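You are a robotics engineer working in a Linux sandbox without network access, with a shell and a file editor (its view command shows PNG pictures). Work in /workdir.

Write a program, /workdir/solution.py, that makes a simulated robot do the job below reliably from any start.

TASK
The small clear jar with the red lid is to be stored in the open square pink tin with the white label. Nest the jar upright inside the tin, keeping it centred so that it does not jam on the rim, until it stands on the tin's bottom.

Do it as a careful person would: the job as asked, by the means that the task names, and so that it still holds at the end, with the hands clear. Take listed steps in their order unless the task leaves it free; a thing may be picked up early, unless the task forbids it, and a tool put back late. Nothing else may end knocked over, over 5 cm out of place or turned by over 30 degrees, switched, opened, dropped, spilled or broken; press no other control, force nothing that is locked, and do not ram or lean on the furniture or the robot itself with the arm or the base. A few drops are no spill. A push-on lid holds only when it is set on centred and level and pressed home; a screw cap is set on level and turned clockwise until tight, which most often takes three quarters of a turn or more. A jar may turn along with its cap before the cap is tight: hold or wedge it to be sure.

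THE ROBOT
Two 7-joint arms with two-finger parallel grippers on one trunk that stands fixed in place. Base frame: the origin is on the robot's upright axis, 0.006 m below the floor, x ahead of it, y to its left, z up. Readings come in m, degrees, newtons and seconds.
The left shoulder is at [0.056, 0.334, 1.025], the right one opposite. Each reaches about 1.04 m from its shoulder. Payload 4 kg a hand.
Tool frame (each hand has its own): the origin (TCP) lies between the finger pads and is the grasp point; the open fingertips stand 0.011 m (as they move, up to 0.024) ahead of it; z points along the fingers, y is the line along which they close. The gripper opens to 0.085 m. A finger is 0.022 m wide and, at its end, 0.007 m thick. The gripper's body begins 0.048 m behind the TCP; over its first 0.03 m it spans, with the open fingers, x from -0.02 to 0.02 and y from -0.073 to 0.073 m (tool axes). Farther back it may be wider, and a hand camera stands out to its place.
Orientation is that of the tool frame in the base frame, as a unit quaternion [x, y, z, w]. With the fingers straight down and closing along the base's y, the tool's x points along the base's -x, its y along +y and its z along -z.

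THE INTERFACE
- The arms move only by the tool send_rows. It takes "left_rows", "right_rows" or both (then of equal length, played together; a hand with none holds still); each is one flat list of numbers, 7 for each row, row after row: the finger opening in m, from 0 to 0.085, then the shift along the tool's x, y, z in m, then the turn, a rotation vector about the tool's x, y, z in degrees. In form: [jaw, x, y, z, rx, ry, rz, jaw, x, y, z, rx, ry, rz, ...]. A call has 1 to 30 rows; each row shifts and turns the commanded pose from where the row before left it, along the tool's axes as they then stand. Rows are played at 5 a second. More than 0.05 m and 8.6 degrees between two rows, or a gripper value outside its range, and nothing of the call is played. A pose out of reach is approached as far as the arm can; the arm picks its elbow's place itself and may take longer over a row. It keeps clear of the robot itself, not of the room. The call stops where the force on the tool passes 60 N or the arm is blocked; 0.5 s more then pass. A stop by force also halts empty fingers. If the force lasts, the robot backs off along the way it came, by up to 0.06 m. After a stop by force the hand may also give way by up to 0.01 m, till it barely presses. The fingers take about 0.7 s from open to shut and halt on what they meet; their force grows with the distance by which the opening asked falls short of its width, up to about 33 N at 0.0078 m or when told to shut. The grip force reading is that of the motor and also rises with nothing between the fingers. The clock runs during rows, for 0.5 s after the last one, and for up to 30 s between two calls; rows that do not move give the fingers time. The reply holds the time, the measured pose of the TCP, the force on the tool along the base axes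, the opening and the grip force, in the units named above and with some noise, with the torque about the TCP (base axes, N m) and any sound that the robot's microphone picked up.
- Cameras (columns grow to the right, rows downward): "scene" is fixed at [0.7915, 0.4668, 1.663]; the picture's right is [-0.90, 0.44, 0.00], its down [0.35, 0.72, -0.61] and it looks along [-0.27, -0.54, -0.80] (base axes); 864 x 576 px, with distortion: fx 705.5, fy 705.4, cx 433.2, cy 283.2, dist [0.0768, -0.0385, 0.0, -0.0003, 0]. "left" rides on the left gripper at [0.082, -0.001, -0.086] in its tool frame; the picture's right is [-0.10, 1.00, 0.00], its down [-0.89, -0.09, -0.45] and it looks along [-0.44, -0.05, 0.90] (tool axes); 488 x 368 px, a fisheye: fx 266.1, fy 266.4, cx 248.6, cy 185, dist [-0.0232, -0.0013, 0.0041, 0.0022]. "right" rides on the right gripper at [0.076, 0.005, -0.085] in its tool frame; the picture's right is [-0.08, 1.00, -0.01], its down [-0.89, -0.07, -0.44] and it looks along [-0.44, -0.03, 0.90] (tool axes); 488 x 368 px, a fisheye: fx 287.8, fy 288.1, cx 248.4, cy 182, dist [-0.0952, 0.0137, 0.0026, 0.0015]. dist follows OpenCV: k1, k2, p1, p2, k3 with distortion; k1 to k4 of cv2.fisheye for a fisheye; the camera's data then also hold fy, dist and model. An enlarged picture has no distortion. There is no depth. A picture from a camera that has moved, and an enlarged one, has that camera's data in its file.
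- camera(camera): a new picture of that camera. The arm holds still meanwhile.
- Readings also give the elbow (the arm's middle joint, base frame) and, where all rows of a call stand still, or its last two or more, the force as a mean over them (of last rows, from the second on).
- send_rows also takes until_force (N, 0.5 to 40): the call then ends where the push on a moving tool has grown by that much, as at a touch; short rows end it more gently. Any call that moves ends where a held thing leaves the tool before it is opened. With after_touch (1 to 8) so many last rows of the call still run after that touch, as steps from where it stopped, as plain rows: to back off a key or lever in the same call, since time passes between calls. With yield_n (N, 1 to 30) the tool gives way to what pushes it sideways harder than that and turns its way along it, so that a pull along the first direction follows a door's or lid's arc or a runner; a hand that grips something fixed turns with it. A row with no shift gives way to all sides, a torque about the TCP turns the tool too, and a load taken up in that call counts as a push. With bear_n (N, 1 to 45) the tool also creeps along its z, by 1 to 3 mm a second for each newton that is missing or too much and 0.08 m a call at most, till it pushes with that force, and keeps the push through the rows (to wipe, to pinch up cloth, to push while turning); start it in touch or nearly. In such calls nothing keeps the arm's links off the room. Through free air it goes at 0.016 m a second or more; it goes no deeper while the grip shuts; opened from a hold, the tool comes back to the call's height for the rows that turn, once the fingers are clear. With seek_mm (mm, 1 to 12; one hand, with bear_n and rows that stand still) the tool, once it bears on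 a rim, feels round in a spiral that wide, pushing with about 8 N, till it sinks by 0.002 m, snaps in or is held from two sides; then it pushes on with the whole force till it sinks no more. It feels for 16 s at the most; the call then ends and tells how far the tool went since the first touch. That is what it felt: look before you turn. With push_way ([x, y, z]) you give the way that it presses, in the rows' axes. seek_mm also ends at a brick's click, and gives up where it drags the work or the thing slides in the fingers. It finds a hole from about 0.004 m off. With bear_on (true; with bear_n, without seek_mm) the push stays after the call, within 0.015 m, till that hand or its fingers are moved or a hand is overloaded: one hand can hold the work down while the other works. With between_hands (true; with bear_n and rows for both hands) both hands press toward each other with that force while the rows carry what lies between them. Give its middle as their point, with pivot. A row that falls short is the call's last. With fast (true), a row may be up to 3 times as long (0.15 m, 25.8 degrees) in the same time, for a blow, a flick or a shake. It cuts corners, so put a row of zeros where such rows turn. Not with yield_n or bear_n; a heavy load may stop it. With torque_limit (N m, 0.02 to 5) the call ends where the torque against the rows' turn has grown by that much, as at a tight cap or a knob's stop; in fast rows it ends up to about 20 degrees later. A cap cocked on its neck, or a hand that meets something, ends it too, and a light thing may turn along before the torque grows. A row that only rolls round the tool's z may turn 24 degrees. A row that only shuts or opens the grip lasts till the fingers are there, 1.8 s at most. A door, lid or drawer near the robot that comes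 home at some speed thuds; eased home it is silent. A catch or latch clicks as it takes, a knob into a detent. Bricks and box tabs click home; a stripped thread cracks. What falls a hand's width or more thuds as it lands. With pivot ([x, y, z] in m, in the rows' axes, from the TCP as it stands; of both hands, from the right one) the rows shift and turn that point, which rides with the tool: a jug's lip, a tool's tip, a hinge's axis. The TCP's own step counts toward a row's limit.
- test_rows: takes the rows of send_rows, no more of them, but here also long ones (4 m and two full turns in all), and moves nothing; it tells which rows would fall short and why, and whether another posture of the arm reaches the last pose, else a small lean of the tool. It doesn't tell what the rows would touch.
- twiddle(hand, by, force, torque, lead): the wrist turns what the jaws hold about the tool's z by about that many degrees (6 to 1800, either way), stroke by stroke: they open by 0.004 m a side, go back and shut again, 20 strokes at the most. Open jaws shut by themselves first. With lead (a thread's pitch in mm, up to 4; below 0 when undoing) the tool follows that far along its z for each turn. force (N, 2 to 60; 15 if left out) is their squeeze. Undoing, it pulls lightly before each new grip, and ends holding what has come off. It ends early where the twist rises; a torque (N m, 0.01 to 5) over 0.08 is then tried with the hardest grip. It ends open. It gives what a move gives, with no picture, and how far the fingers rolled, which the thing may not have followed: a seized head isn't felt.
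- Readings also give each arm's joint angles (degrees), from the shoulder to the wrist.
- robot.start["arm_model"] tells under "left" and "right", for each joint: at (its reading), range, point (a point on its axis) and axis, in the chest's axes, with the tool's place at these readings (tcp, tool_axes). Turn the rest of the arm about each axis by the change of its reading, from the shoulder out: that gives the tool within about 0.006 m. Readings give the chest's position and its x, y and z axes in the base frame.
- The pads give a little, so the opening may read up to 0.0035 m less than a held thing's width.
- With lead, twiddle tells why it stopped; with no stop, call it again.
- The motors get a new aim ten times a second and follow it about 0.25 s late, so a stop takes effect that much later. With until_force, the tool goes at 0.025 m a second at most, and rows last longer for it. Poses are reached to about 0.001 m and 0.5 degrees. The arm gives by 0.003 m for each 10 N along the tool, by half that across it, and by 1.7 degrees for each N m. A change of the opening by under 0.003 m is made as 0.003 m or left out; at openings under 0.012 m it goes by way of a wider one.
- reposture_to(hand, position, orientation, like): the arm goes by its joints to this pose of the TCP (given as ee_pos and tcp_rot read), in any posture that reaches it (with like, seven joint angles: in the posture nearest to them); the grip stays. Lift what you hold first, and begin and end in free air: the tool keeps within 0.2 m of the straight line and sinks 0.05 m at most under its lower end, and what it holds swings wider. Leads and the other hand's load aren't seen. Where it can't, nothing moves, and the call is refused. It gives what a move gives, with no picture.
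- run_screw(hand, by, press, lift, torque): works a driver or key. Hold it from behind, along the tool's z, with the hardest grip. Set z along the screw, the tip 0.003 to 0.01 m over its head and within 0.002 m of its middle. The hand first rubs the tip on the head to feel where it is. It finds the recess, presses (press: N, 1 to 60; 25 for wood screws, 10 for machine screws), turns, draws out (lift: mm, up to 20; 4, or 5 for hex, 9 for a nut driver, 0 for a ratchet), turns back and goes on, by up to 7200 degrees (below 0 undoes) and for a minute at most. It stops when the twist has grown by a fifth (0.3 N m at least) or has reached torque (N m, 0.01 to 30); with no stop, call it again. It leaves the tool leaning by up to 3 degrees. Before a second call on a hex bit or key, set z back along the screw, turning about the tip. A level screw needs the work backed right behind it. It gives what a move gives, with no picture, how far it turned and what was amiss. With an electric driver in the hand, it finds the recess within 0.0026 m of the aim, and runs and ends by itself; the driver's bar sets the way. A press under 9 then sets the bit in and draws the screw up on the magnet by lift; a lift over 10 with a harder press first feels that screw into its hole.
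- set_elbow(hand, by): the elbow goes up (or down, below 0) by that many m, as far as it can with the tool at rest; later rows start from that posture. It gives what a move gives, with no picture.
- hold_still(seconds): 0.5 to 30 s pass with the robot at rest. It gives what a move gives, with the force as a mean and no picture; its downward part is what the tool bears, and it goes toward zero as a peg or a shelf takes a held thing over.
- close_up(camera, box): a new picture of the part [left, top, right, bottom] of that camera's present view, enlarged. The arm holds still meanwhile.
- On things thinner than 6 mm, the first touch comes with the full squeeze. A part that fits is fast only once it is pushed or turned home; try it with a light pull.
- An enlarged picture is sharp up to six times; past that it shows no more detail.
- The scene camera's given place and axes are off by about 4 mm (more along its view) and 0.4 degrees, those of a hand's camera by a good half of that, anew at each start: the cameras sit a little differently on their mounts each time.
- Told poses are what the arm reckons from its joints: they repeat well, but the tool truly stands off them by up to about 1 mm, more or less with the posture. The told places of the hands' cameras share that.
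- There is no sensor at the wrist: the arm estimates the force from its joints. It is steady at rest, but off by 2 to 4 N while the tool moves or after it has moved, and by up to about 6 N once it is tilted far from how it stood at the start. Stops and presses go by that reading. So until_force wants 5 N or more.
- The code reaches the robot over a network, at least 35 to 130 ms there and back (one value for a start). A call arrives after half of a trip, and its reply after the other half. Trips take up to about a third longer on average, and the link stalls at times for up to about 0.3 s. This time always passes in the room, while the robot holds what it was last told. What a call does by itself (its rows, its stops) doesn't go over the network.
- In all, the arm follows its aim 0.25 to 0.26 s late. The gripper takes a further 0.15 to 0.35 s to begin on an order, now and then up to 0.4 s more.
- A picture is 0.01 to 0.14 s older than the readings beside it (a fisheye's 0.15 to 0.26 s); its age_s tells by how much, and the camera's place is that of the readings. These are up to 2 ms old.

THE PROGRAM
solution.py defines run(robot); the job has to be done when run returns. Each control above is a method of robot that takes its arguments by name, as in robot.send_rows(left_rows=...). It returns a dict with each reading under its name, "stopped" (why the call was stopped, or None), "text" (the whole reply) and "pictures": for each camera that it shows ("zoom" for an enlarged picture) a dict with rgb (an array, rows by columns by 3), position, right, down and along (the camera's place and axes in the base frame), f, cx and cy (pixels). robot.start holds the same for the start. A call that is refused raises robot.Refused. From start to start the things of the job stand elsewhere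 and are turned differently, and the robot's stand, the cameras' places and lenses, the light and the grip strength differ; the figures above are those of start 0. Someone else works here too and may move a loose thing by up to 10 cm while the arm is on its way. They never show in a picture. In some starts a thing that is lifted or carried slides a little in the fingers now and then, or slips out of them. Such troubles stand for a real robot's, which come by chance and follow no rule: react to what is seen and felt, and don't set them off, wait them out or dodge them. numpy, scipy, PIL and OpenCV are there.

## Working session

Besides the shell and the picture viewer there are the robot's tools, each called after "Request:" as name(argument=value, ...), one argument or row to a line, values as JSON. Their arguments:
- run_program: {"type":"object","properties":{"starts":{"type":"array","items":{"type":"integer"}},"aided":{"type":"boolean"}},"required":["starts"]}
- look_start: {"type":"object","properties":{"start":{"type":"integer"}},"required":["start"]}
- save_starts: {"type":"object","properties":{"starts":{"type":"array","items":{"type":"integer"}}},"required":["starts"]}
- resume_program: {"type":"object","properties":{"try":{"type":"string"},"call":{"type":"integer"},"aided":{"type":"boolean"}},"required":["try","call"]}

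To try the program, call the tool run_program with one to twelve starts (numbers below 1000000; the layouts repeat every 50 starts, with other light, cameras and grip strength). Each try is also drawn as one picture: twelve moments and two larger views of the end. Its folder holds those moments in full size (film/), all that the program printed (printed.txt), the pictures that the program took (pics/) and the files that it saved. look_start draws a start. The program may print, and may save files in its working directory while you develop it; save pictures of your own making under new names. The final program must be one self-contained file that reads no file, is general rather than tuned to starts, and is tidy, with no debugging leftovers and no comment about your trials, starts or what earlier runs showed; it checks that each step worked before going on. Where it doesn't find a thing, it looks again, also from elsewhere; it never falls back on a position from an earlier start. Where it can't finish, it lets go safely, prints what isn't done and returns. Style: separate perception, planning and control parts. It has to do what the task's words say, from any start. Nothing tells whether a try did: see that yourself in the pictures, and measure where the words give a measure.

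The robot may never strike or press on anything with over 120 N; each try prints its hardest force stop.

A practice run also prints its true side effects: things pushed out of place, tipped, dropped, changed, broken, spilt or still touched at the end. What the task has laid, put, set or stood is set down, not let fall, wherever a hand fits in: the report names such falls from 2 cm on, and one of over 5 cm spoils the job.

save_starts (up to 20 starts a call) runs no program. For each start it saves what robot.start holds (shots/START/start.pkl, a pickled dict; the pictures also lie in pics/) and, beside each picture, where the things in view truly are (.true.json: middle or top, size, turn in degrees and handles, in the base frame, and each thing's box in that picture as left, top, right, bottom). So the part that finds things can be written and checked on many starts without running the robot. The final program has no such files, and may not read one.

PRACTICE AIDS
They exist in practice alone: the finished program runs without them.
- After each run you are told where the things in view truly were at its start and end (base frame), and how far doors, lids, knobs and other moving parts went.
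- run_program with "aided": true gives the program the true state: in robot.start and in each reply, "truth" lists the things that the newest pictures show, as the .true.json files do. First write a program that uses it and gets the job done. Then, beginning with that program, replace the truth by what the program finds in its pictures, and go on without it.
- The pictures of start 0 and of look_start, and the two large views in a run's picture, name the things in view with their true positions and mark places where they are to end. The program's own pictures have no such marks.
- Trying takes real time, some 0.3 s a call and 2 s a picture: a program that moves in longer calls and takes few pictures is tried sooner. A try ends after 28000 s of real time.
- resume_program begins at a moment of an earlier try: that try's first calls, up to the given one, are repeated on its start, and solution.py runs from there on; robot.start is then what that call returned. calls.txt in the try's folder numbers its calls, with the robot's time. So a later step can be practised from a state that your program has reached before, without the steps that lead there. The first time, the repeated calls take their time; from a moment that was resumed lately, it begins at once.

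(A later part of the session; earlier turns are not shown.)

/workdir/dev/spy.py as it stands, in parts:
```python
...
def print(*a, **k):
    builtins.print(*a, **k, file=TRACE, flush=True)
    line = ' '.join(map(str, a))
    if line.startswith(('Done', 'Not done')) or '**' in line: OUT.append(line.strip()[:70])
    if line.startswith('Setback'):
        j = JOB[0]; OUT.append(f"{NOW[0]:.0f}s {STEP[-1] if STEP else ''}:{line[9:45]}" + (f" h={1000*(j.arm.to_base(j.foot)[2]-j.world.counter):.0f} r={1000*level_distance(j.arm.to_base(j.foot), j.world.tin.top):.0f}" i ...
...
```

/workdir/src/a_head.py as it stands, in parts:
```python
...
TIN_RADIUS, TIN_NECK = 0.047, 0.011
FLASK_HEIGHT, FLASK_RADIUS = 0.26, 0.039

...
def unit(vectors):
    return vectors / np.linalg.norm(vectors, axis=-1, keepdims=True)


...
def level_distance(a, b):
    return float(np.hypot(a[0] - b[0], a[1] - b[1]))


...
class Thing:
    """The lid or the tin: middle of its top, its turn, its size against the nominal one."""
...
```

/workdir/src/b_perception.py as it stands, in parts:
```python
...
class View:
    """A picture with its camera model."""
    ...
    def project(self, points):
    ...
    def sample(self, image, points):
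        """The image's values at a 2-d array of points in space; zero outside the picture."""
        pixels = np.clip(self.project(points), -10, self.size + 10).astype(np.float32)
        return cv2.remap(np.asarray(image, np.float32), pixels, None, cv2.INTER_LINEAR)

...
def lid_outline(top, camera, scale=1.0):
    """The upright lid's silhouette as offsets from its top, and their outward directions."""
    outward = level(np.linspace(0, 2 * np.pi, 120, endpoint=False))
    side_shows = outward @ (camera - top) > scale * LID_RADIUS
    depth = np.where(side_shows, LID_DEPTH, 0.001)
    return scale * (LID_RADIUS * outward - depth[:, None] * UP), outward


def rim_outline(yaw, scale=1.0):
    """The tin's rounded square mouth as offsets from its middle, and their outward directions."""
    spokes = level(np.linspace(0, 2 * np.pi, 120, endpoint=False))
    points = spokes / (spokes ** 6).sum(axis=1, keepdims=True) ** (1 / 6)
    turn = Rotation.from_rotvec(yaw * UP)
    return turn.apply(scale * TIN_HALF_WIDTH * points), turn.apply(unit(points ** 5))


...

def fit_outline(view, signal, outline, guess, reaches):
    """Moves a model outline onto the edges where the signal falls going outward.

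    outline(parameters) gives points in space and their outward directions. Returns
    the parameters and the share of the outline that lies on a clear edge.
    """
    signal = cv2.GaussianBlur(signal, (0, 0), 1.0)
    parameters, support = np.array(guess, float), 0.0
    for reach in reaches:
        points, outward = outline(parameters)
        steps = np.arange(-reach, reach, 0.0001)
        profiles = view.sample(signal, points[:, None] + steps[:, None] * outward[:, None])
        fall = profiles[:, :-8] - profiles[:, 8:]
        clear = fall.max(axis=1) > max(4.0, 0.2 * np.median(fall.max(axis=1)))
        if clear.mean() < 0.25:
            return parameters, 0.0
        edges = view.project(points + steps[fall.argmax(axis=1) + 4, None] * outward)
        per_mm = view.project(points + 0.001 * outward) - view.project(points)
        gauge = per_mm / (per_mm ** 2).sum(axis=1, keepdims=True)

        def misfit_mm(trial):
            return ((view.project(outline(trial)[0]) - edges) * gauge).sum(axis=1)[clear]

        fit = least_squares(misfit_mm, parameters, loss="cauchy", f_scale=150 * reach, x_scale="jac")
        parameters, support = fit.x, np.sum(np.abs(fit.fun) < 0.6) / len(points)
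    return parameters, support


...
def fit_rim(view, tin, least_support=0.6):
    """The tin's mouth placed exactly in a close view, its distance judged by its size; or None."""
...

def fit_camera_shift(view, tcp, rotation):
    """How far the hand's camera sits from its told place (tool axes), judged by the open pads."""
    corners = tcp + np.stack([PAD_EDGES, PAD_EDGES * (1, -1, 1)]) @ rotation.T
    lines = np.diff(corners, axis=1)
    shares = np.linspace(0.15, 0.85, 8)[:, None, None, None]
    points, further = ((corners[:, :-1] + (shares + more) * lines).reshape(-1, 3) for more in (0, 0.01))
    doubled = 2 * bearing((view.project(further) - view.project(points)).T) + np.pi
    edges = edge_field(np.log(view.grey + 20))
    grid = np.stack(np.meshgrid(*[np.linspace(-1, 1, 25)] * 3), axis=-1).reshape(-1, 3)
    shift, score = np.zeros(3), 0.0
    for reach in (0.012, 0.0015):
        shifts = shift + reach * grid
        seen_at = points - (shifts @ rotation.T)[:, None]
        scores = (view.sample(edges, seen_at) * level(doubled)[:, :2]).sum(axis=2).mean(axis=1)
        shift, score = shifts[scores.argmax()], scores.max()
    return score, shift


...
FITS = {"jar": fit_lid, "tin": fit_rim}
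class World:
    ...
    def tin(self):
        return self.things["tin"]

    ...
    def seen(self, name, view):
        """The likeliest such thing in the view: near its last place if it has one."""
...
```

```bash
cd /workdir && for s in 10 15 17; do echo "=== $s"; head -48 runs/017_start$s/trace.txt | cut -c1-190; done
```

```text
=== 10
t=2.6 survey jar err [5.8 2.4 9. ] s=1.0000 tilt 0 tin err [4. 3. 9.] s=1.0000 yaw 2.0 flask [60.2 27.2] [0.618, 0.28, 1.023]
t=12.2 choose_arm right lean 30 park 55
t=19.2 fit tin err [-2.8 -0.4  4.8] s=1.0000 yaw 0.4
t=22.5 fit tin err [-0.8  0.8 -0.3] s=1.0000 yaw 0.2
t=22.5 measure tin err [-1.   0.4 -3.7] s=1.0215 yaw 0.2 cam 0.80 [-1.5  1.2  1.9]
t=26.9 fit jar err [-2.   0.3 -0.8] s=1.0000 tilt 0
t=33.0 fit jar err [-0.5  0.5 -0.4] s=1.0000 tilt 0
t=36.3 fit jar err [-1.5  0.6 -1.2] s=1.0000 tilt 0
t=39.6 fit jar err [-0.5  0.  -0.2] s=1.0000 tilt 0
t=39.6 measure jar err [-1.   0.3 -0.6] s=1.0002 tilt 0 cam 0.80 [-1.5  1.2  1.9]
t=44.2 fit jar err [-0.3  0.2 -0.3] s=1.0002 tilt 0
t=44.2 lid_in_hand off [-0.3  0.7  0.3] lean 27 o=0.0853 g=0.0 q=[56.6, 35.9, 11.2, 94.9, -18.1, 23.5, 15.9]
t=46.9 grasp 
t=53.8 fit jar err [-0.5  0.6 -0.2] s=1.0002 tilt 0
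t=53.8 lid_in_hand off [-0.2 -0.2  0.3] lean 27 o=0.0568 g=30.7 q=[40.2, 45.1, 30.0, 72.4, -21.7, 41.3, -1.9]
t=56.6 carry 
t=57.8 fit jar err [0.3 0.8 0.7] s=1.0002 tilt 0
t=57.8 lid_in_hand off [ 0.3 -0.6 -0.1] lean 27 o=0.0568 g=30.5 q=[27.0, 47.6, 30.0, 49.4, -23.6, 60.4, 3.7]
   t=62.4 F=[-0.2, 0.4, 0.9] o=0.0568 stopped in row 10 (right hand): force
      felt at depth 1.8
   t=67.6 F=[2.3, 1.5, 1.2] o=0.0568 stopped in row 7 (right hand): force
      felt at depth 2.1
   t=72.3 F=[0.1, -0.7, 1.3] o=0.0568 stopped in row 8 (right hand): force
      felt at depth 1.8
   t=76.9 F=[1.1, 1.3, 0.8] o=0.0568 stopped in row 8 (right hand): force
      felt at depth 1.9
t=82.7 enter_tin depth 20.0 offdiag 8
   t=88.6 F=[1.0, 0.9, 2.1] o=0.0568 stopped in row 10 (right hand): force
      felt at depth 77.1
t=88.6 lower depth 76.9 FALL 28
t=95.3 release 
t=98.3 fit jar err [-1.1  1.1 -1.1] s=1.0002 tilt 0
t=98.3 fit tin err [-1.5  0.9  0.3] s=1.0215 yaw 0.0
Setback: the jar sticks above the tin's bottom.
t=114.4 survey jar err [  6.2 -15.8 -10.1] s=1.0002 tilt 0 tin err [-1.   0.4 -3.7] s=1.0215 yaw -1.8 flask [60.2 29.6] [0.618, 0.28, 1.023]
t=120.1 choose_arm left lean 60 park -55
t=126.5 fit FAILED
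t=129.2 fit FAILED
t=131.8 fit FAILED
t=134.3 fit FAILED
Setback: the jar is not where it seemed to be.
t=138.2 survey jar err [179.2 245.1  19.9] s=1.0000 tilt 0 tin err [-1.   0.4 -3.7] s=1.0215 yaw -1.8 flask [ 49.8 -33.6] [0.618, 0.28, 1.023]
t=139.8 choose_arm left lean 60 park -55
Setback: the tin is not where it seemed to be.
Setback: no upright tin is to be seen.
Setback: no upright tin is to be seen.
Setback: no upright tin is to be seen.
Setback: no upright tin is to be seen.
=== 15
t=2.7 survey jar err [-9.7  1.6  7. ] s=1.0000 tilt 0 tin err [-13.   5.   7.] s=1.0000 yaw -1.0 flask [65.8 34.4] [0.666, 0.346, 1.025]
t=12.4 choose_arm right lean 30 park 60
t=19.1 fit tin err [-3.6 -2.5 12.6] s=1.0000 yaw -0.9
t=22.6 fit tin err [ 0.1 -1.4  0.4] s=1.0000 yaw -0.4
t=22.6 measure tin err [  1.8  -0.2 -12.5] s=1.0693 yaw -0.4 cam 0.79 [-1.  -0.3 -6.5]
t=27.3 fit jar err [ 0.2  0.7 -0.3] s=1.0000 tilt 0
t=30.6 fit jar err [-0.5 -0.8  0.1] s=1.0000 tilt 0
t=30.6 measure jar err [-0.3 -0.2  3.4] s=0.9855 tilt 0 cam 0.79 [-1.  -0.3 -6.5]
t=35.3 fit jar err [-0.4 -0.7  1.6] s=0.9855 tilt 0
t=35.3 lid_in_hand off [-0.2  0.6  1.9] lean 30 o=0.0853 g=0.1 q=[53.8, 36.6, 16.4, 94.8, -29.5, 21.6, 26.1]
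t=38.6 grasp 
t=44.3 fit jar err [-0.2 -1.   1.4] s=0.9855 tilt 0
t=44.3 lid_in_hand off [0.1 0.1 0. ] lean 30 o=0.0572 g=21.6 q=[28.4, 54.5, 18.5, 53.5, -29.6, 46.2, 27.6]
t=48.8 carry 
t=50.1 fit jar err [-0.6 -0.6  1.7] s=0.9855 tilt 0
t=50.1 lid_in_hand off [ 0.   0.1 -0.3] lean 30 o=0.0572 g=21.3 q=[18.0, 50.8, 18.6, 43.2, -29.9, 61.4, 32.3]
t=55.6 enter_tin depth 17.6 offdiag 1
   t=60.5 F=[1.4, 0.9, 1.0] o=0.0572 stopped in row 6 (right hand): force
      felt at depth 69.1
t=60.5 lower depth 69.1 FALL 24
t=67.2 release 
t=69.7 fit jar err [-0.2 -1.2  1.2] s=0.9855 tilt 0
t=69.7 fit tin err [  2.1   0.2 -12.1] s=1.0693 yaw 0.4
   t=79.8 F=[0.2, 1.6, 2.6] o=0.0 stopped in row 19 (right hand): force
Setback: the jar sticks above the tin's bottom.
t=86.9 survey jar err [-0.4 -0.6  5.7] s=0.9855 tilt 0 tin err [ -0.2  -1.2 -12.5] s=1.0693 yaw 0.6 flask [66.6 34.4] [0.666, 0.346, 1.025]
t=88.7 choose_arm right lean 30 park 60
t=91.6 fit jar err [ 1.2 -0.5 -0.1] s=0.9855 tilt 0
t=94.9 fit jar err [ 0.1 -1.2  1.8] s=0.9855 tilt 0
t=94.9 measure jar err [ 0.2 -1.   3.3] s=0.9766 tilt 0 cam 0.79 [-1.  -0.3 -6.5]
t=97.6 fit jar err [-0.3 -1.3  3.4] s=0.9766 tilt 0
t=97.6 fit tin err [  2.7  -0.4 -12.1] s=1.0693 yaw 0.5
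   t=108.3 F=[-1.7, 1.5, 4.0] o=0.0 stopped in row 20 (right hand): force
Setback: the jar sticks above the tin's bottom.
t=114.7 survey jar err [-1.1 -0.1  5.7] s=0.9766 tilt 0 tin err [ -0.2  -1.2 -12.5] s=1.0693 yaw -0.4 flask [66.6 34.4] [0.666, 0.346, 1.025]
t=116.5 choose_arm right lean 30 park 60
t=119.4 fit jar err [-0.  -0.6  3.2] s=0.9766 tilt 0
t=122.7 fit jar err [-0.9 -1.2  3.6] s=0.9766 tilt 0
t=122.7 measure jar err [-0.5 -0.9  3.6] s=0.9760 tilt 0 cam 0.79 [-1.  -0.3 -6.5]
t=125.3 fit jar err [-0.9 -1.2  3.7] s=0.9760 tilt 0
t=125.3 fit tin err [  3.   -0.2 -11.8] s=1.0693 yaw -0.5
   t=135.1 F=[0.1, 0.9, 3.7] o=0.0 stopped in row 21 (right hand): force
Setback: the jar sticks above the tin's bottom.
t=141.6 survey jar err [-0.7 -0.2  5.7] s=0.9760 tilt 0 tin err [ -1.2  -1.2 -12.5] s=1.0693 yaw -0.4 flask [66.6 34.4] [0.666, 0.346, 1.025]
t=143.4 choose_arm right lean 30 park 60
t=146.3 fit jar err [ 0.4 -0.7  4.1] s=0.9760 tilt 0
t=149.6 fit jar err [-0.5 -0.9  3.8] s=0.9760 tilt 0
t=149.6 measure jar err [ 0.1 -0.7  3.1] s=0.9791 tilt 0 cam 0.79 [-1.  -0.3 -6.5]
=== 17
t=2.7 survey jar err [ 1.6 -7.3  8. ] s=1.0000 tilt 0 tin err [ 2.  -8.5  8. ] s=1.0000 yaw -1.0 flask [94.6 24. ] None
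t=12.4 choose_arm right lean 42 park 55
t=18.7 fit tin err [ 0.  -1.2 -0. ] s=1.0000 yaw 0.8
t=22.1 fit tin err [-3.7 -4.8  7.9] s=1.0000 yaw 0.9
t=22.1 measure tin err [-5.  -6.5 16. ] s=0.9517 yaw 0.9 cam 0.81 [ 1.1 -0.4 -4.1]
t=26.1 fit jar err [ 0.7 -0.5 -1.2] s=1.0000 tilt 0
t=29.5 fit jar err [ 0.9 -0.7 -2.9] s=1.0000 tilt 0
t=29.5 measure jar err [ 0.9 -0.5 -1.9] s=0.9984 tilt 0 cam 0.81 [ 1.1 -0.4 -4.1]
t=34.2 fit jar err [ 0.5 -1.  -0.3] s=0.9984 tilt 0
t=34.2 lid_in_hand off [-0.3 -0.8 -1.5] lean 42 o=0.0852 g=0.0 q=[50.0, 64.2, 27.4, 46.4, -40.3, 33.3, 21.3]
t=37.5 grasp 
t=44.3 fit jar err [ 0.  -1.  -0.8] s=0.9984 tilt 0
t=44.3 lid_in_hand off [-0.6 -0.4 -0.1] lean 42 o=0.0572 g=24.2 q=[27.0, 54.0, 14.3, 53.1, -44.2, 41.5, 49.7]
t=47.9 carry 
t=49.2 fit jar err [-0.  -0.5 -1.2] s=0.9984 tilt 0
t=49.2 lid_in_hand off [-0.6 -0.1  0. ] lean 42 o=0.0572 g=23.2 q=[17.5, 50.6, 15.5, 45.0, -43.5, 55.5, 51.4]
t=55.4 enter_tin depth 16.5 offdiag 1
   t=56.8 F=[0.7, -2.1, 0.4] o=0.0572 stopped in row 4 (right hand): force
      felt at depth 17.0
   t=58.3 F=[0.7, -0.6, 0.3] o=0.0572 stopped in row 4 (right hand): force
      felt at depth 17.1
   t=60.6 F=[1.4, -1.4, 0.6] o=0.0572 stopped in row 8 (right hand): force
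      felt at depth 18.5
Setback: the jar sticks on its way down.
t=76.9 release 
t=82.1 survey jar err [  4.4 -15.2  21.4] s=0.9984 tilt 0 tin err [  2.  -11.5  16. ] s=0.9517 yaw -1.0 flask [94.6 20.8] [0.971, 0.242, 1.024]
t=88.7 choose_arm left lean 45 park -55
t=94.7 fit tin err [-6.7  3.4 13.4] s=0.9517 yaw 0.5
t=98.2 fit tin err [-10.3   8.5  18.8] s=0.9517 yaw 0.1
t=98.2 measure tin err [-10.1   7.5  21.4] s=0.9331 yaw 0.1 cam 0.85 [ 1.  -2.4 -2. ]
t=101.6 fit jar err [-1.8 -0.9 -1.1] s=0.9984 tilt 0
Setback: the hand has no clear way.
t=105.7 survey jar err [  5.6 -20.   28.9] s=0.9984 tilt 0 tin err [  2.9 -15.5  21.4] s=0.9331 yaw -1.0 flask [94.6 22.4] [0.971, 0.242, 1.024]
t=107.3 choose_arm left lean 48 park -55
t=109.5 fit tin err [-9.5  5.4 18.9] s=0.9331 yaw 0.4
t=112.9 fit FAILED
t=115.9 fit FAILED
t=118.9 fit FAILED
t=122.0 fit FAILED
Setback: the tin is not where it seemed to be.
t=137.3 survey jar err [  5.5 -20.   28.9] s=0.9984 tilt 0 tin err [-28.   17.   28.9] s=1.0000 yaw -7.0 flask [94.6 24. ] [0.971, 0.242, 1.024]
t=140.0 choose_arm left lean 42 park -55
t=144.1 fit tin err [-11.7   9.7  21.5] s=1.0000 yaw 0.5
t=147.4 fit FAILED
t=150.5 fit FAILED
t=153.5 fit FAILED
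t=156.5 fit FAILED
Setback: the tin is not where it seemed to be.
```

```bash
cd /workdir && cat > dev/rimset.py <<'EOF'
"""collect tin close-ups from all aided logs"""
import pickle,glob,sys,numpy as np
sys.path.insert(0,'/workdir')
src=''.join(open(f'/workdir/src/{f}.py').read() for f in 'a_head b_perception c_planning d_control e_job'.split())
import types
S=types.ModuleType('S'); sys.modules['S']=S; exec(src,S.__dict__)
out=[]
for f in sorted(glob.glob('/workdir/runs/*/log.pkl')):
    try: L=pickle.load(open(f,'rb'))
    except Exception as e: print(f,e); continue
    shift={}
    for i,e in enumerate(L):
        if len(e)!=5: break
        n,k,rep,st,K=e
        if 'tea tin' not in K or k.get('camera') not in('left','right'): continue
        h=k['camera']
        R=S.Rotation.from_quat(st[h+'_tcp_rot']).as_matrix(); tcp=np.array(st[h+'_ee_pos'])
        if n=='camera':
            wide=rep['pictures'][h]
            if shift.get(h,(0,))[0]<0.7 and st[h+'_opening']>0.084:
                shift[h]=S.fit_camera_shift(S.View(wide),tcp,R)
            continue
        if n!='close_up' or h not in shift: continue
        p=rep['pictures']['zoom']; v=S.View(p,R@shift[h][1])
        tops={m:np.array([*K[m]['centre'][:2],K[m]['foot_top_z'][1]]) for m in('tea tin','trim jar')}
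        d={m:np.linalg.norm(v.project(t)/v.size-0.5) for m,t in tops.items()}
        out.append(dict(run=f.split('/')[-2],i=i,pic=p,wide=wide,shift=R@shift[h][1],tin=tops['tea tin'],yaw=K['tea tin']['yaw'],jar=tops['trim jar'],dt=d['tea tin'],dj=d['trim jar'],tcp=tcp,R=R,open=st[h+'_opening'],tilt=K['trim jar'].get('tilt')))
pickle.dump(out,open('/workdir/dev/zooms.pkl','wb')); print(len(out), sum(o['dt']<0.15 and o['dj']>0.3 for o in out))
EOF
python3 dev/rimset.py
cat > dev/lib.py <<'EOF'
import pickle,glob,sys,numpy as np,types,cv2
np.set_printoptions(precision=1,suppress=True,linewidth=200)
src=''.join(open(f'/workdir/src/{f}.py').read() for f in 'a_head b_perception c_planning d_control e_job'.split())
S=types.ModuleType('S'); sys.modules['S']=S; exec(src,S.__dict__)
def mont(ims,cols,w,h,path):
    t=[cv2.resize(i,(w,h),interpolation=cv2.INTER_AREA) for i in ims]
    t+=[np.zeros((h,w,3),np.uint8)]*(-len(t)%cols)
    cv2.imwrite(path,np.vstack([np.hstack(t[i:i+cols]) for i in range(0,len(t),cols)]))
EOF
cat > /tmp/a.py <<'EOF'
import sys; sys.path.insert(0,'/workdir/dev')
from lib import *
Z=pickle.load(open('/workdir/dev/zooms.pkl','rb'))
ims=[]
for z in Z:
    if z['run'] in('017_start10','017_start15','017_start17') and z['i']<8 and z['dt']<0.15:
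        v=S.View(z['pic'],z['shift']); im=z['pic']['rgb'][...,::-1].copy(); print(im.shape)
        for p in v.project(z['tin']+S.rim_outline(z['yaw']*S.DEG)[0])[::3]: cv2.circle(im,tuple(np.round(p).astype(int)),1,(0,255,0),-1)
        ims.append(im)
mont(ims[0::2]+ims[1::2],3,600,600,'/tmp/m.png')
EOF
python3 /tmp/a.py
```

```text
384 105
(488, 488, 3)
(488, 488, 3)
(488, 488, 3)
(488, 488, 3)
(488, 488, 3)
(488, 488, 3)
```

View /tmp/m.png

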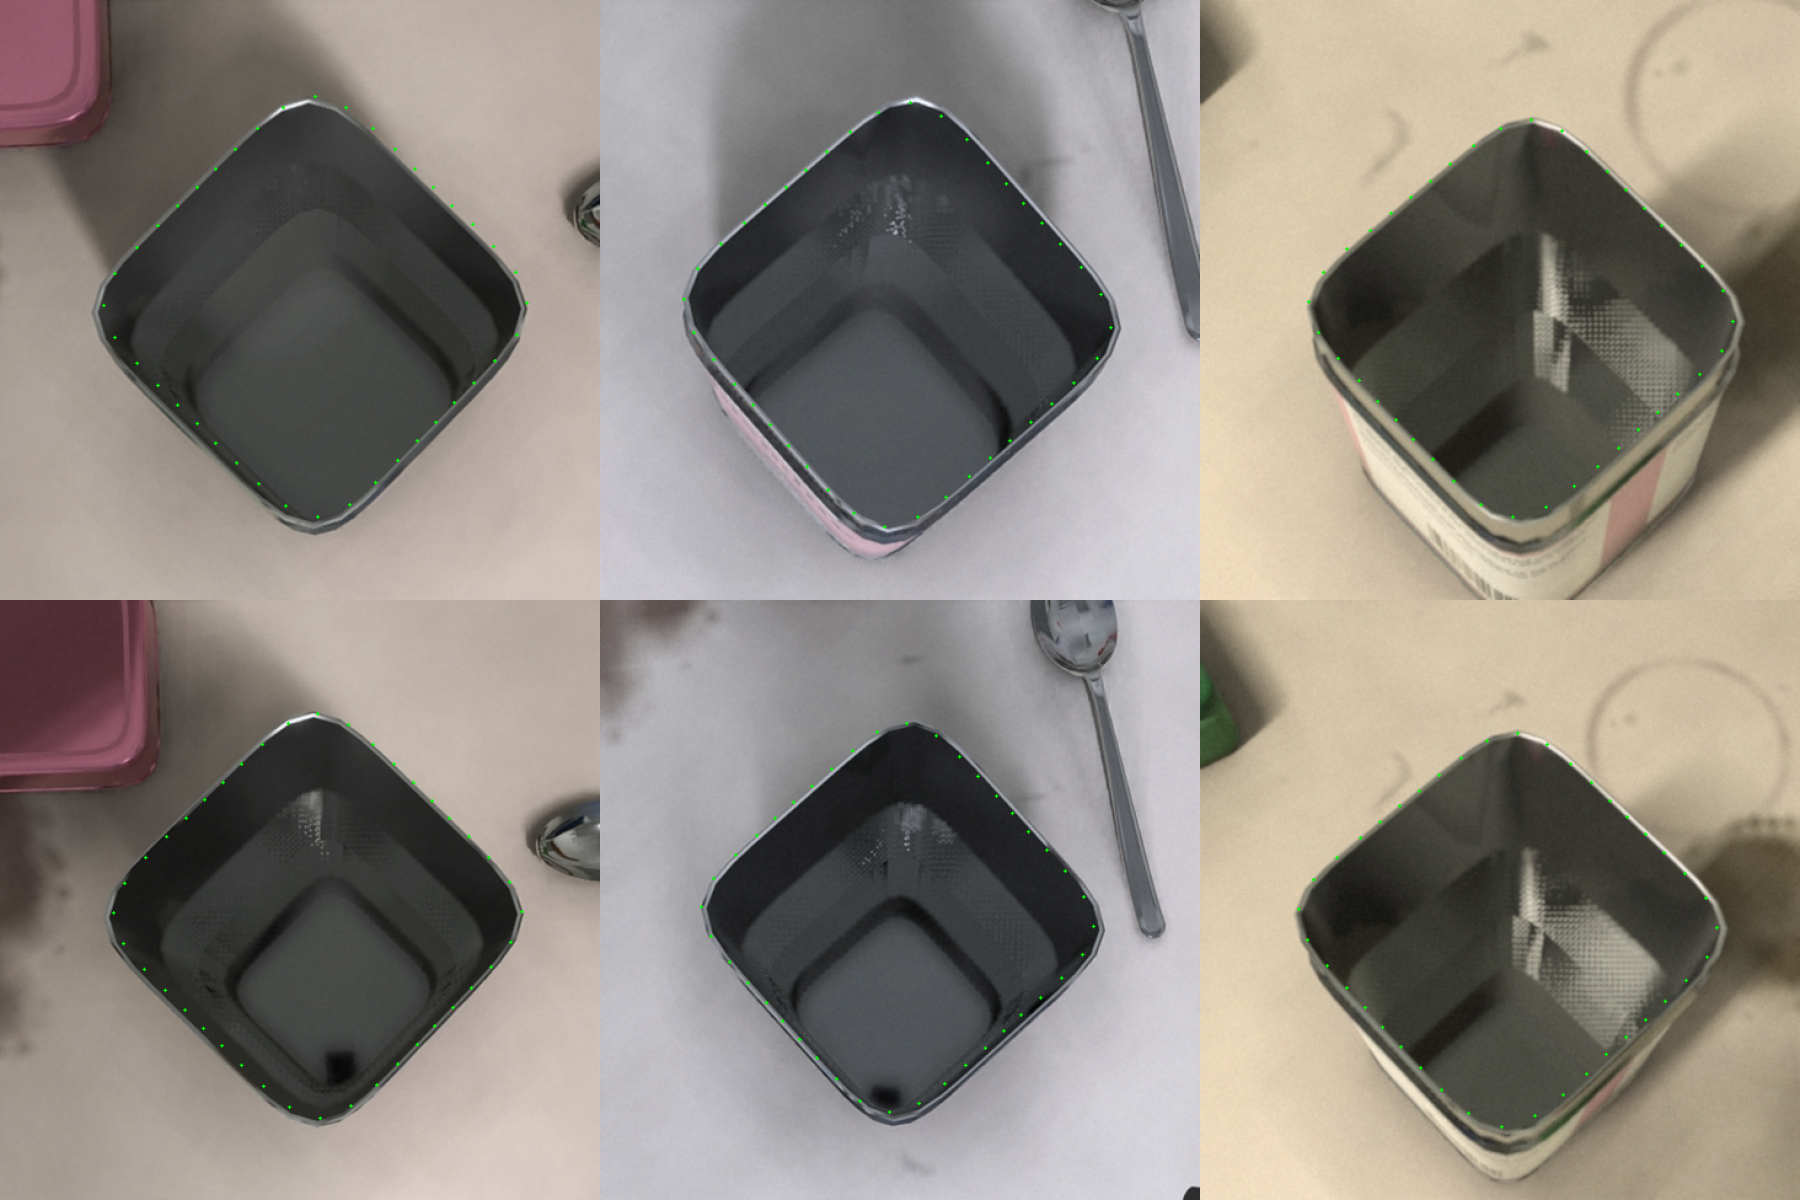

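```bash
cd /workdir && python3 - <<'EOF'
import json,glob,collections
c=collections.Counter()
for f in glob.glob('shots/*/pics/*scene*.true.json'):
    d=json.load(open(f)); 
    for t in (d if isinstance(d,list) else d.get('things',[])):
        if t['name'] in('tea tin','trim jar','sponge'): c[t['name'],tuple(t.get('size',[])),round(t['foot_top_z'][1]-t['foot_top_z'][0],3)]+=1
print(c)
EOF
cat > /tmp/a.py <<'EOF'
import sys; sys.path.insert(0,'/workdir/dev')
from lib import *
Z=[z for z in pickle.load(open('/workdir/dev/zooms.pkl','rb')) if z['dt']<0.15 and z['dj']>0.3]
rows=[]
for z in Z:
    v=S.View(z['pic'],z['shift'])
    t=S.fit_rim(v,S.Thing(z['tin'],z['yaw']*S.DEG))
    d=np.linalg.norm(z['tin']-v.position)
    print(z['run'],z['i'],f'{d:.2f}',f"{np.degrees(np.arccos((v.position-z['tin'])[2]/d)):.0f}",t and 1000*(t.top-z['tin']))
    if not t or np.linalg.norm(t.top-z['tin'])>0.003: continue
    P,N=S.rim_outline(t.yaw)
    for k in range(4):
        idx=np.arange(30*k-6,30*k+7)%120
        st=np.arange(-0.004,0.016,0.00005)
        pr=v.sample(v.grey,t.top+P[idx][:,None]+st[:,None]*N[idx][:,None]).mean(0)
        c=v.position-t.top-P[30*k]; rows.append((N[30*k]@c/c[2],pr))
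rows.sort(key=lambda r:r[0])
im=np.zeros((900,800,3),np.uint8)
for s,pr in rows:
    y=int((s+0.6)/1.5*900)
    if 0<=y<897:
        im[y:y+3,:400]=pr[:,None]; g=np.gradient(np.log(pr+20))*4000; im[y:y+3,400:,2]=np.clip(g,0,255); im[y:y+3,400:,1]=np.clip(-g,0,255)
for s in np.arange(-.5,.9,.1): cv2.putText(im,f'{s:.1f}',(0,int((s+0.6)/1.5*900)),0,.4,(0,255,255))
for m in range(-4,16,2):
    for o in(0,400): cv2.putText(im,f'|{m}',(o+(m+4)*20-2,12),0,.4,(0,255,255))
cv2.imwrite('/tmp/m.png',im)
EOF
python3 /tmp/a.py | awk '{printf "%s; ", $0} NR%3==0{print ""}'
```

```text
012_start0 4 0.31 17 [-1.4 -1.5 -0.1]; 012_start0 6 0.19 18 [-1.4 -1.2  0.2]; 012_start0 14 0.27 27 [-1.5 -1.8  0.3]; 
012_start18 4 0.32 30 [-0.7  1.1 -0.2]; 012_start18 6 0.19 30 [-0.5  0.7 -0.3]; 012_start18 17 0.32 31 [-0.4  1.2 -0.7]; 
012_start18 19 0.19 31 [-0.4  0.7 -0.3]; 012_start18 27 0.29 33 [-0.2  0.7 -0.4]; 012_start5 4 0.31 5 [-1.3  0.2 -0. ]; 
012_start5 6 0.19 4 [-0.7  0.3  0.1]; 012_start5 23 0.32 4 [-1.2  0.4 -0.8]; 012_start5 25 0.18 4 [-0.8  0.4  0.2]; 
012_start5 36 0.32 4 [-1.2  0.2 -0.7]; 012_start5 38 0.19 4 [-0.8  0.1  0.2]; 012_start5 50 0.32 4 [-1.2  0.5 -0.4]; 
012_start5 52 0.19 4 [-0.9  0.2  0.1]; 012_start5 63 0.32 4 [-1.1  0.2  0. ]; 012_start5 65 0.19 4 [-0.9  0.1  0.2]; 
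012_start5 73 0.24 14 [-1.1  0.5 -0.3]; 012_start7 5 0.32 30 [-0.4  0.  -1. ]; 012_start7 8 0.19 30 [-0.6 -0.1 -0.6]; 
012_start7 16 0.27 25 [-0.7 -0.2  0.1]; 015_start25 4 0.32 4 [ 0.3  0.8 -0.5]; 015_start25 6 0.19 5 [ 0.1  0.7 -0. ]; 
015_start25 14 0.23 16 [ 0.5  0.8 -0.6]; 015_start25 21 0.32 5 [-0.1  1.  -0.2]; 015_start25 23 0.19 6 [ 0.   0.8 -0.3]; 
015_start25 31 0.23 16 [ 0.1  0.9 -0.4]; 015_start3 4 0.33 23 [ 0.4 -0.5  0.8]; 015_start3 6 0.20 21 [0.4 0.2 0.2]; 
015_start3 22 0.32 21 [ 0.4 -0.6  0.8]; 015_start3 24 0.19 21 [ 0.4 -0.   0.2]; 015_start3 35 0.32 21 [ 0.2 -0.6  0.9]; 
015_start3 37 0.19 21 [0.2 0.1 0.2]; 015_start3 48 0.32 21 [ 0.4 -0.5  0.6]; 015_start3 50 0.19 21 [0.4 0.1 0.2]; 
015_start3 59 0.27 28 [ 0.5 -0.4  0.5]; 016_start13 4 0.32 16 [0.4 1.  0.5]; 016_start13 6 0.19 14 [ 0.6  0.7 -0.1]; 
016_start13 17 0.32 15 [ 0.7  1.4 -0.4]; 016_start13 19 0.19 15 [ 0.4  0.8 -0.1]; 016_start14 4 0.32 4 [ 0.7 -0.6 -0.3]; 
016_start14 6 0.19 3 [ 0.4 -0.6  0.2]; 016_start18 4 0.32 30 [-0.4  1.2 -0.7]; 016_start18 6 0.19 30 [-0.4  0.6 -0.4]; 
016_start29 4 0.32 3 [-0.4  0.9  0.6]; 016_start29 6 0.20 5 [-0.1  0.9  0.8]; 016_start3 4 0.33 23 [ 0.1 -0.5  0.3]; 
016_start3 6 0.20 21 [ 0.3 -0.3  0. ]; 016_start3 18 0.32 24 [ 0.3 -0.6  0.8]; 016_start3 20 0.20 24 [0.4 0.1 0.1]; 
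016_start3 32 0.33 22 [ 0.4 -0.6  0.6]; 016_start3 34 0.19 21 [0.4 0.1 0.2]; 016_start4 4 0.32 11 [-1.5  1.5 -0.2]; 
016_start4 6 0.19 13 [-0.8  1.2  0. ]; 016_start5 4 0.31 5 [-1.3  0.3  0.1]; 016_start5 6 0.19 4 [-0.8  0.4  0.2]; 
016_start5 18 0.32 5 [-1.3  0.4 -0.5]; 016_start5 20 0.19 5 [-0.9  0.3  0.4]; 016_start5 32 0.32 5 [-1.1  0.1 -0.1]; 
016_start5 34 0.19 4 [-0.9  0.5  0. ]; 016_start6 4 0.31 26 [-0.2  0.  -0.7]; 016_start6 8 0.18 28 [-0.5  0.  -0.2]; 
016_start6 10 0.31 26 [-0.7  0.1 -0.1]; 016_start6 12 0.18 27 [-0.7  0.2  0. ]; 016_start6 24 0.31 23 [-0.4  0.4 -0.4]; 
016_start6 26 0.18 24 [-0.8 -0.1 -0. ]; 016_start6 38 0.31 23 [-0.7  0.3 -0.4]; 016_start6 40 0.18 24 [-0.6  0.  -0. ]; 
017_start0 4 0.32 22 [-1.1 -0.8 -0.2]; 017_start0 6 0.19 22 [-1.1 -0.6  0.1]; 017_start1 4 0.34 9 [ 0.2 -0.1  0.2]; 
017_start1 6 0.20 9 [-0.1 -0.1  0.7]; 017_start10 4 0.32 8 [-2.8 -0.4  4.9]; 017_start10 6 0.19 9 [-0.8  0.8 -0.3]; 
017_start11 4 0.32 16 [-0.3 -0.  -1.4]; 017_start11 6 0.19 15 [ 0.  -0.3 -1.1]; 017_start12 4 0.34 22 [ 0.4 -0.2  1.2]; 
017_start12 6 0.20 21 [-0.  -0.4  0.1]; 017_start15 4 0.34 12 [-3.6 -2.4 12.6]; 017_start15 6 0.21 12 [ 0.1 -1.4  0.4]; 
017_start16 4 0.31 20 [-0.1  1.1  0.1]; 017_start16 7 0.19 20 [-0.2  0.5  0.3]; 017_start16 9 0.32 21 [-0.2  0.9 -0.3]; 
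017_start16 11 0.19 20 [-0.5  0.7  0. ]; 017_start17 4 0.33 22 [ 0.  -1.2 -0.1]; 017_start17 6 0.19 21 [-3.7 -4.8  7.9]; 
017_start17 24 0.33 23 [-2.2 -0.8 -1.5]; 017_start17 26 0.21 26 [-1.6 -0.3 -1. ]; 017_start17 33 0.33 25 [-2.6 -0.8 -1.5]; 
017_start17 53 0.36 25 [-2.3 -0.9 -1.5]; 017_start17 73 0.36 25 [-2.5 -1.  -1.5]; 017_start17 93 0.36 25 [-1.9 -0.9 -1.9]; 
017_start17 113 0.36 25 [-1.9 -0.6 -1.9]; 017_start17 133 0.36 25 [-2.2 -0.6 -1.4]; 017_start2 4 0.32 4 [-0.6 -0.4  0.5]; 
017_start2 6 0.20 2 [-0.3 -0.5  0.9]; 017_start7 4 0.32 13 [-3.6  3.1 12. ]; 017_start7 6 0.20 26 [-0.8 -0.1 -0.2]; 
017_start8 4 0.32 4 [-0.6 -0.7 -0.1]; 017_start8 6 0.19 5 [-0.2 -0.8  0.8]; 017_start9 4 0.32 28 [ 0.1 -1.4  0.4]; 
017_start9 6 0.19 31 [ 0.1 -1.4  0.3]; 017_start9 17 0.32 25 [ 0.3  0.7 -0.3]; 017_start9 19 0.20 29 [ 0.   0.4 -0. ]; Traceback (most recent call last):
  File "<stdin>", line 6, in <module>
KeyError: 'foot_top_z'
```

View /tmp/m.png

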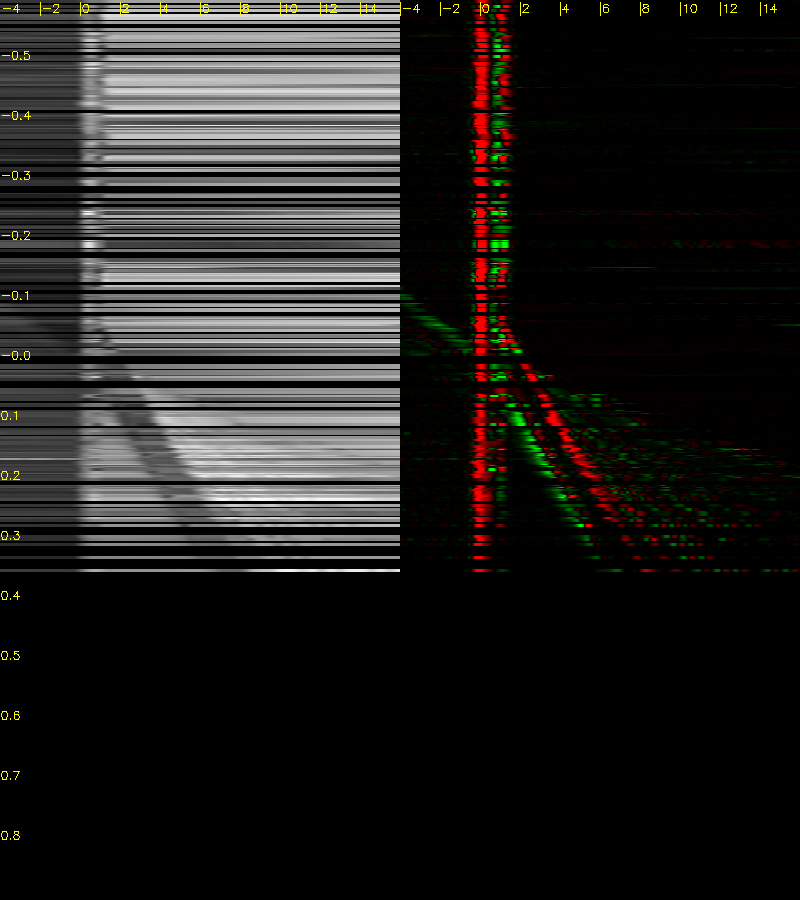

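```bash
cd /workdir && python3 - <<'EOF'
import json,glob,collections
c=collections.Counter()
for f in glob.glob('shots/*/pics/*scene*.true.json'):
    d=json.load(open(f)); 
    for t in (d if isinstance(d,list) else d.get('things',[])):
        if t['name'] in('tea tin','trim jar','sponge'): c[t['name'],tuple(t.get('size',[]))]+=1
print(c)
EOF
cp -r src dev/src_before_rim
python3 - <<'EOF'
import re
p='/workdir/src/b_perception.py'; s=open(p).read()
a=s.index('def fit_outline'); b=s.index('def fit_camera_shift')
new='''def fit_outline(view, signal, outline, guess, reach, pattern=((0.0, 1.0),)):
    """Moves a model outline onto the edges where the signal falls going outward.

    outline(parameters) gives points in space and their outward directions. The pattern
    lists all the edges that run along the outline, as (distance outward, weight).
    Returns the parameters and the share of the outline that lies on a clear edge.
    """
    points, outward = outline(guess)
    signal = cv2.GaussianBlur(signal, (0, 0), 1.0)
    steps = np.arange(-reach, reach, 0.0001)
    match = 0
    for offset, weight in pattern:
        profiles = view.sample(signal, points[:, None] + (steps + offset)[..., None] * outward[:, None])
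        fall = cv2.blur(profiles[:, :-8] - profiles[:, 8:], (1, 3))
        match = match + np.sqrt(np.maximum(weight * fall, 0))
    clear = match.max(axis=1) > max(2.0, 0.45 * np.median(match.max(axis=1)))
    if clear.mean() < 0.25:
        return guess, 0.0
    edges = view.project(points + steps[match.argmax(axis=1) + 4, None] * outward)
    per_mm = view.project(points + 0.001 * outward) - view.project(points)
    gauge = per_mm / (per_mm ** 2).sum(axis=1, keepdims=True)

    def misfit_mm(trial):
        return ((view.project(outline(trial)[0]) - edges) * gauge).sum(axis=1)[clear]

    fit = least_squares(misfit_mm, guess, loss="cauchy", f_scale=150 * reach, x_scale="jac")
    return fit.x, np.sum(np.abs(fit.fun) < 0.6) / len(points)


def fit_lid(view, lid):
    """The lid placed exactly in a close view, its distance judged by its size; or None."""
    redness = view.rgb[..., 0] - view.rgb[..., 1]
    top, support = lid.top, 0.0
    for reach in (0.008, 0.004, 0.002, 0.0015):
        points, outward = lid_outline(top, view.position, lid.scale)
        top, support = fit_outline(view, redness, lambda p: (p + points, outward), top, reach)
    return replace(lid, top=top) if support > 0.6 else None


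def fit_rim(view, tin):
    """The tin's mouth placed exactly in a close view, its distance judged by its size; or None.

    The mouth is darker than its rim. On the walls that face the camera, a dark bead runs below the rim.
    """
    def outline(parameters):
        offsets, directions = rim_outline(parameters[3], tin.scale)
        return parameters[:3] + offsets, directions

    darkness = -60 * np.log(view.grey + 20)
    fit, support = np.array([*tin.top, tin.yaw]), 0.0
    for reach in (0.005, 0.004, 0.002, 0.0015):
        points, outward = outline(fit)
        sight = view.position - points
        facing = (sight * outward).sum(axis=1, keepdims=True) / sight[:, 2:]
        bead = BEAD_DEPTH * facing
        pattern = [(0.0, 1.0), (bead, -0.5 * (facing > 0.05)), (bead + BEAD_WIDTH, 0.7 * (facing > -0.02))]
        fit, support = fit_outline(view, darkness, outline, fit, reach, pattern)
    return replace(tin, top=fit[:3], yaw=fit[3]) if support > 0.6 else None


'''
open(p,'w').write(s[:a]+new+s[b:])
p='/workdir/src/a_head.py'; s=open(p).read()
s=s.replace("FLASK_HEIGHT, FLASK_RADIUS","BEAD_DEPTH, BEAD_WIDTH = 0.0168, 0.0018\nFLASK_HEIGHT, FLASK_RADIUS",1)
open(p,'w').write(s)
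EOF
cat > dev/t_rim.py <<'EOF'
import sys; sys.path.insert(0,'/workdir/dev')
import os; os.environ['OMP_NUM_THREADS']='1'; os.environ['OPENBLAS_NUM_THREADS']='1'
from lib import *
from multiprocessing import Pool
cv2.setNumThreads(1)
Z=[z for z in pickle.load(open('/workdir/dev/zooms.pkl','rb')) if z['dt']<0.15]
def one(k):
    z=Z[k]; rng=np.random.default_rng(k); v=S.View(z['pic'],z['shift']); ray=S.unit(z['tin']-v.position); E=[]
    for _ in range(6):
        g=z['tin']+ray*rng.uniform(-.016,.016)+rng.normal(size=3)*0.0012
        t=S.fit_rim(v,S.Thing(g,(z['yaw']+rng.uniform(-3.5,3.5))*S.DEG))
        E.append((t.top-z['tin'])@ray*1000 if t else np.nan)
    return E
if __name__=='__main__':
    E=np.array(Pool().map(one,range(len(Z))))
    nested=np.array([S.level_distance(z['jar'],z['tin'])<0.02 for z in Z])
    for m,n in((~nested,'empty'),(nested,'nested')):
        e=E[m]; print(n,len(e),'fail',np.isnan(e).mean().round(3),'mean',np.nanmean(e).round(2),'sd',np.nanstd(e).round(2),'>3',(np.abs(e)>3).mean().round(3))
    for z,e,n in zip(Z,E,nested):
        if not np.all(np.abs(e)<2.5): print(z['run'],z['i'],'nested' if n else '',e)
EOF
nproc; time python3 dev/t_rim.py
```

```text
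Counter({('trim jar', (0.068, 0.068, 0.095)): 30, ('tea tin', (0.074, 0.074, 0.113)): 30, ('sponge', ()): 12})
2
empty 105 fail 0.003 mean -0.3 sd 0.48 >3 0.0
nested 88 fail 0.188 mean -0.52 sd 1.93 >3 0.076
012_start0 16 nested [nan nan nan nan nan nan]
012_start18 6  [-0.1 -0.1  nan -0.1 -0.1 -0.1]
012_start7 18 nested [nan nan nan nan nan nan]
015_start3 61 nested [nan nan nan nan nan nan]
015_start3 64 nested [-0.4 -0.4 -0.4  nan -0.4 -0.7]
016_start13 32 nested [nan nan nan nan nan nan]
016_start18 19 nested [nan nan nan nan nan nan]
016_start29 22 nested [-3.7 -3.7 -3.6 -3.7 -3.7 -3.7]
016_start29 23 nested [-3.7 -3.8 -3.7 -3.7 -3.7 -3.7]
016_start3 47 nested [nan nan nan nan nan nan]
016_start3 50 nested [ 0.1  0.1  0.1  0.1 13.   0.1]
016_start4 19 nested [nan nan nan nan nan nan]
016_start6 53 nested [nan nan nan nan nan nan]
017_start0 19 nested [nan nan nan nan nan nan]
017_start10 27 nested [-4.3 -4.3 -4.3 -4.3 -4.3 -4.3]
017_start10 28 nested [-4.2 -4.2 -4.2 -4.3 -4.2 -4.2]
017_start11 19 nested [nan nan nan nan nan nan]
017_start12 19 nested [nan nan nan nan nan nan]
017_start12 22 nested [-0.5 -0.6 -0.6 -0.6 12.9 -0.6]
017_start15 19 nested [nan nan nan nan nan nan]
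017_start15 63 nested [-0.4 -0.3  nan -0.3 -0.3 -0.4]
017_start15 72 nested [ nan -0.4 -0.4 -0.4 -0.4 -0.4]
017_start16 24 nested [nan nan nan nan nan nan]
017_start17 19 nested [nan nan nan nan nan nan]
017_start17 93  [nan 0.1 0.1 0.2 0.1 0.1]
017_start2 22 nested [-3.5 -3.4 -3.4 -3.5 -3.5 -3.5]
017_start2 23 nested [-3.6 -3.6 -3.6 -3.7 -3.6 -3.6]
017_start7 19 nested [nan nan nan nan nan nan]
017_start7 22 nested [-0.2 -0.2 -0.2 -0.2 -0.2 17.9]
017_start8 22 nested [-1.1 -1.2 -1.1 -1.1 18.2 -1.1]
017_start8 23 nested [-1.2 -1.1 -1.1 -1.1 -2.8 -1.1]
017_start9 33 nested [nan nan nan nan nan nan]
real	0m17.833s
user	0m33.845s
sys	0m0.590s
```

```bash
cd /workdir && cat > dev/t_tri.py <<'EOF'
import sys; sys.path.insert(0,'/workdir/dev')
from lib import *
from scipy.optimize import least_squares
Z=pickle.load(open('/workdir/dev/zooms.pkl','rb'))
pairs={'tin':[], 'jar':[]}; seen=set()
for a,b in zip(Z,Z[1:]):
    if a['run']!=b['run'] or min(a['open'],b['open'])<0.084: continue
    for n,d in(('tin','dt'),('jar','dj')):
        if max(a[d],b[d])>0.15 or np.linalg.norm(a[n]-b[n])>0.001 or S.level_distance(a['jar'],a['tin'])<0.03: continue
        va,vb=S.View(a['pic'],a['shift']),S.View(b['pic'],b['shift'])
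        if np.linalg.norm(va.position-a[n])<np.linalg.norm(vb.position-a[n])+0.08: continue
        key=(a['run'].split('_')[1],n,tuple(a[n]))
        if key in seen: continue
        seen.add(key)
        t=[S.FITS[n](v,S.Thing(a[n],a['yaw']*S.DEG)) for v in(va,vb)]
        if all(t): pairs[n].append(([(va.position,t[0]),(vb.position,t[1])],a[n]))
def tri(sightings,prior,l0,l1,sd):
    def misfit(p):
        top,g=p[:3],p[3]; T=[[(g-1)/prior]]
        for c,t in sightings:
            s=t.top-c; e=c+g*s-top; d=np.linalg.norm(s)
            T+=[np.cross(e,s/d)/(l0+l1*d),[e@s/d/d/sd]]
        return np.concatenate(T)
    f=least_squares(misfit,[*sightings[-1][1].top,1.]); return f.x,np.abs(f.fun).max()
for n,P in pairs.items():
    print(n,len(P))
    for k in(0,1):
        e=np.array([s[k][1].top-t for s,t in P])*1000; print('  view',k,'mean',e.mean(0),'sd',e.std(0))
    for cfg in[(.03,.0005,0,.007),(.03,0,.005,.003),(.02,0,.005,.003),(.02,0,.005,.005),(.02,0,.01,.005),(.015,0,.005,.005)]:
        R=[tri(s,*cfg) for s,t in P]; e=np.array([r[0][:3]-t for r,(s,t) in zip(R,P)])*1000; g=np.array([r[0][3] for r in R])
        print('  ',cfg,'xy rms %.2f max %.2f'%(np.sqrt((e[:,:2]**2).sum(1).mean()),np.hypot(*e[:,:2].T).max()),'z mean %.2f sd %.2f max %.2f'%(e[:,2].mean(),e[:,2].std(),np.abs(e[:,2]).max()),'g %.4f %.4f'%(g.min(),g.max()),'res %.1f'%max(r[1] for r in R))
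EOF
python3 dev/t_tri.py
```

```text
tin 22
  view 0 mean [-0.5  0.1  0.3] sd [0.7 0.9 0.6]
  view 1 mean [-0.3 -0.   0.1] sd [0.5 0.8 0.4]
   (0.03, 0.0005, 0, 0.007) xy rms 1.04 max 1.98 z mean -0.04 sd 0.75 max 2.01 g 0.9936 1.0073 res 0.8
   (0.03, 0, 0.005, 0.003) xy rms 0.99 max 1.98 z mean -0.12 sd 0.94 max 2.18 g 0.9928 1.0091 res 0.4
   (0.02, 0, 0.005, 0.003) xy rms 0.99 max 1.98 z mean -0.09 sd 0.87 max 2.04 g 0.9934 1.0083 res 0.4
   (0.02, 0, 0.005, 0.005) xy rms 0.98 max 1.97 z mean -0.04 sd 0.73 max 1.73 g 0.9948 1.0065 res 0.4
   (0.02, 0, 0.01, 0.005) xy rms 0.98 max 1.97 z mean -0.04 sd 0.73 max 1.72 g 0.9948 1.0065 res 0.3
   (0.015, 0, 0.005, 0.005) xy rms 0.99 max 1.97 z mean 0.01 sd 0.64 max 1.49 g 0.9959 1.0051 res 0.4
jar 40
  view 0 mean [-0.2 -0.  -0.4] sd [0.8 0.6 0.6]
  view 1 mean [-0.5 -0.1  0.1] sd [0.5 0.5 0.4]
   (0.03, 0.0005, 0, 0.007) xy rms 0.97 max 2.08 z mean 0.56 sd 1.01 max 3.44 g 0.9853 1.0060 res 0.9
   (0.03, 0, 0.005, 0.003) xy rms 0.92 max 2.03 z mean 0.77 sd 0.53 max 2.14 g 0.9923 1.0013 res 0.6
   (0.02, 0, 0.005, 0.003) xy rms 0.91 max 2.00 z mean 0.72 sd 0.51 max 2.07 g 0.9928 1.0012 res 0.6
   (0.02, 0, 0.005, 0.005) xy rms 0.91 max 1.94 z mean 0.60 sd 0.50 max 1.98 g 0.9934 1.0016 res 0.6
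   (0.02, 0, 0.01, 0.005) xy rms 0.89 max 1.90 z mean 0.59 sd 0.47 max 1.90 g 0.9941 1.0009 res 0.3
   (0.015, 0, 0.005, 0.005) xy rms 0.90 max 1.91 z mean 0.50 sd 0.47 max 1.85 g 0.9944 1.0013 res 0.6
```

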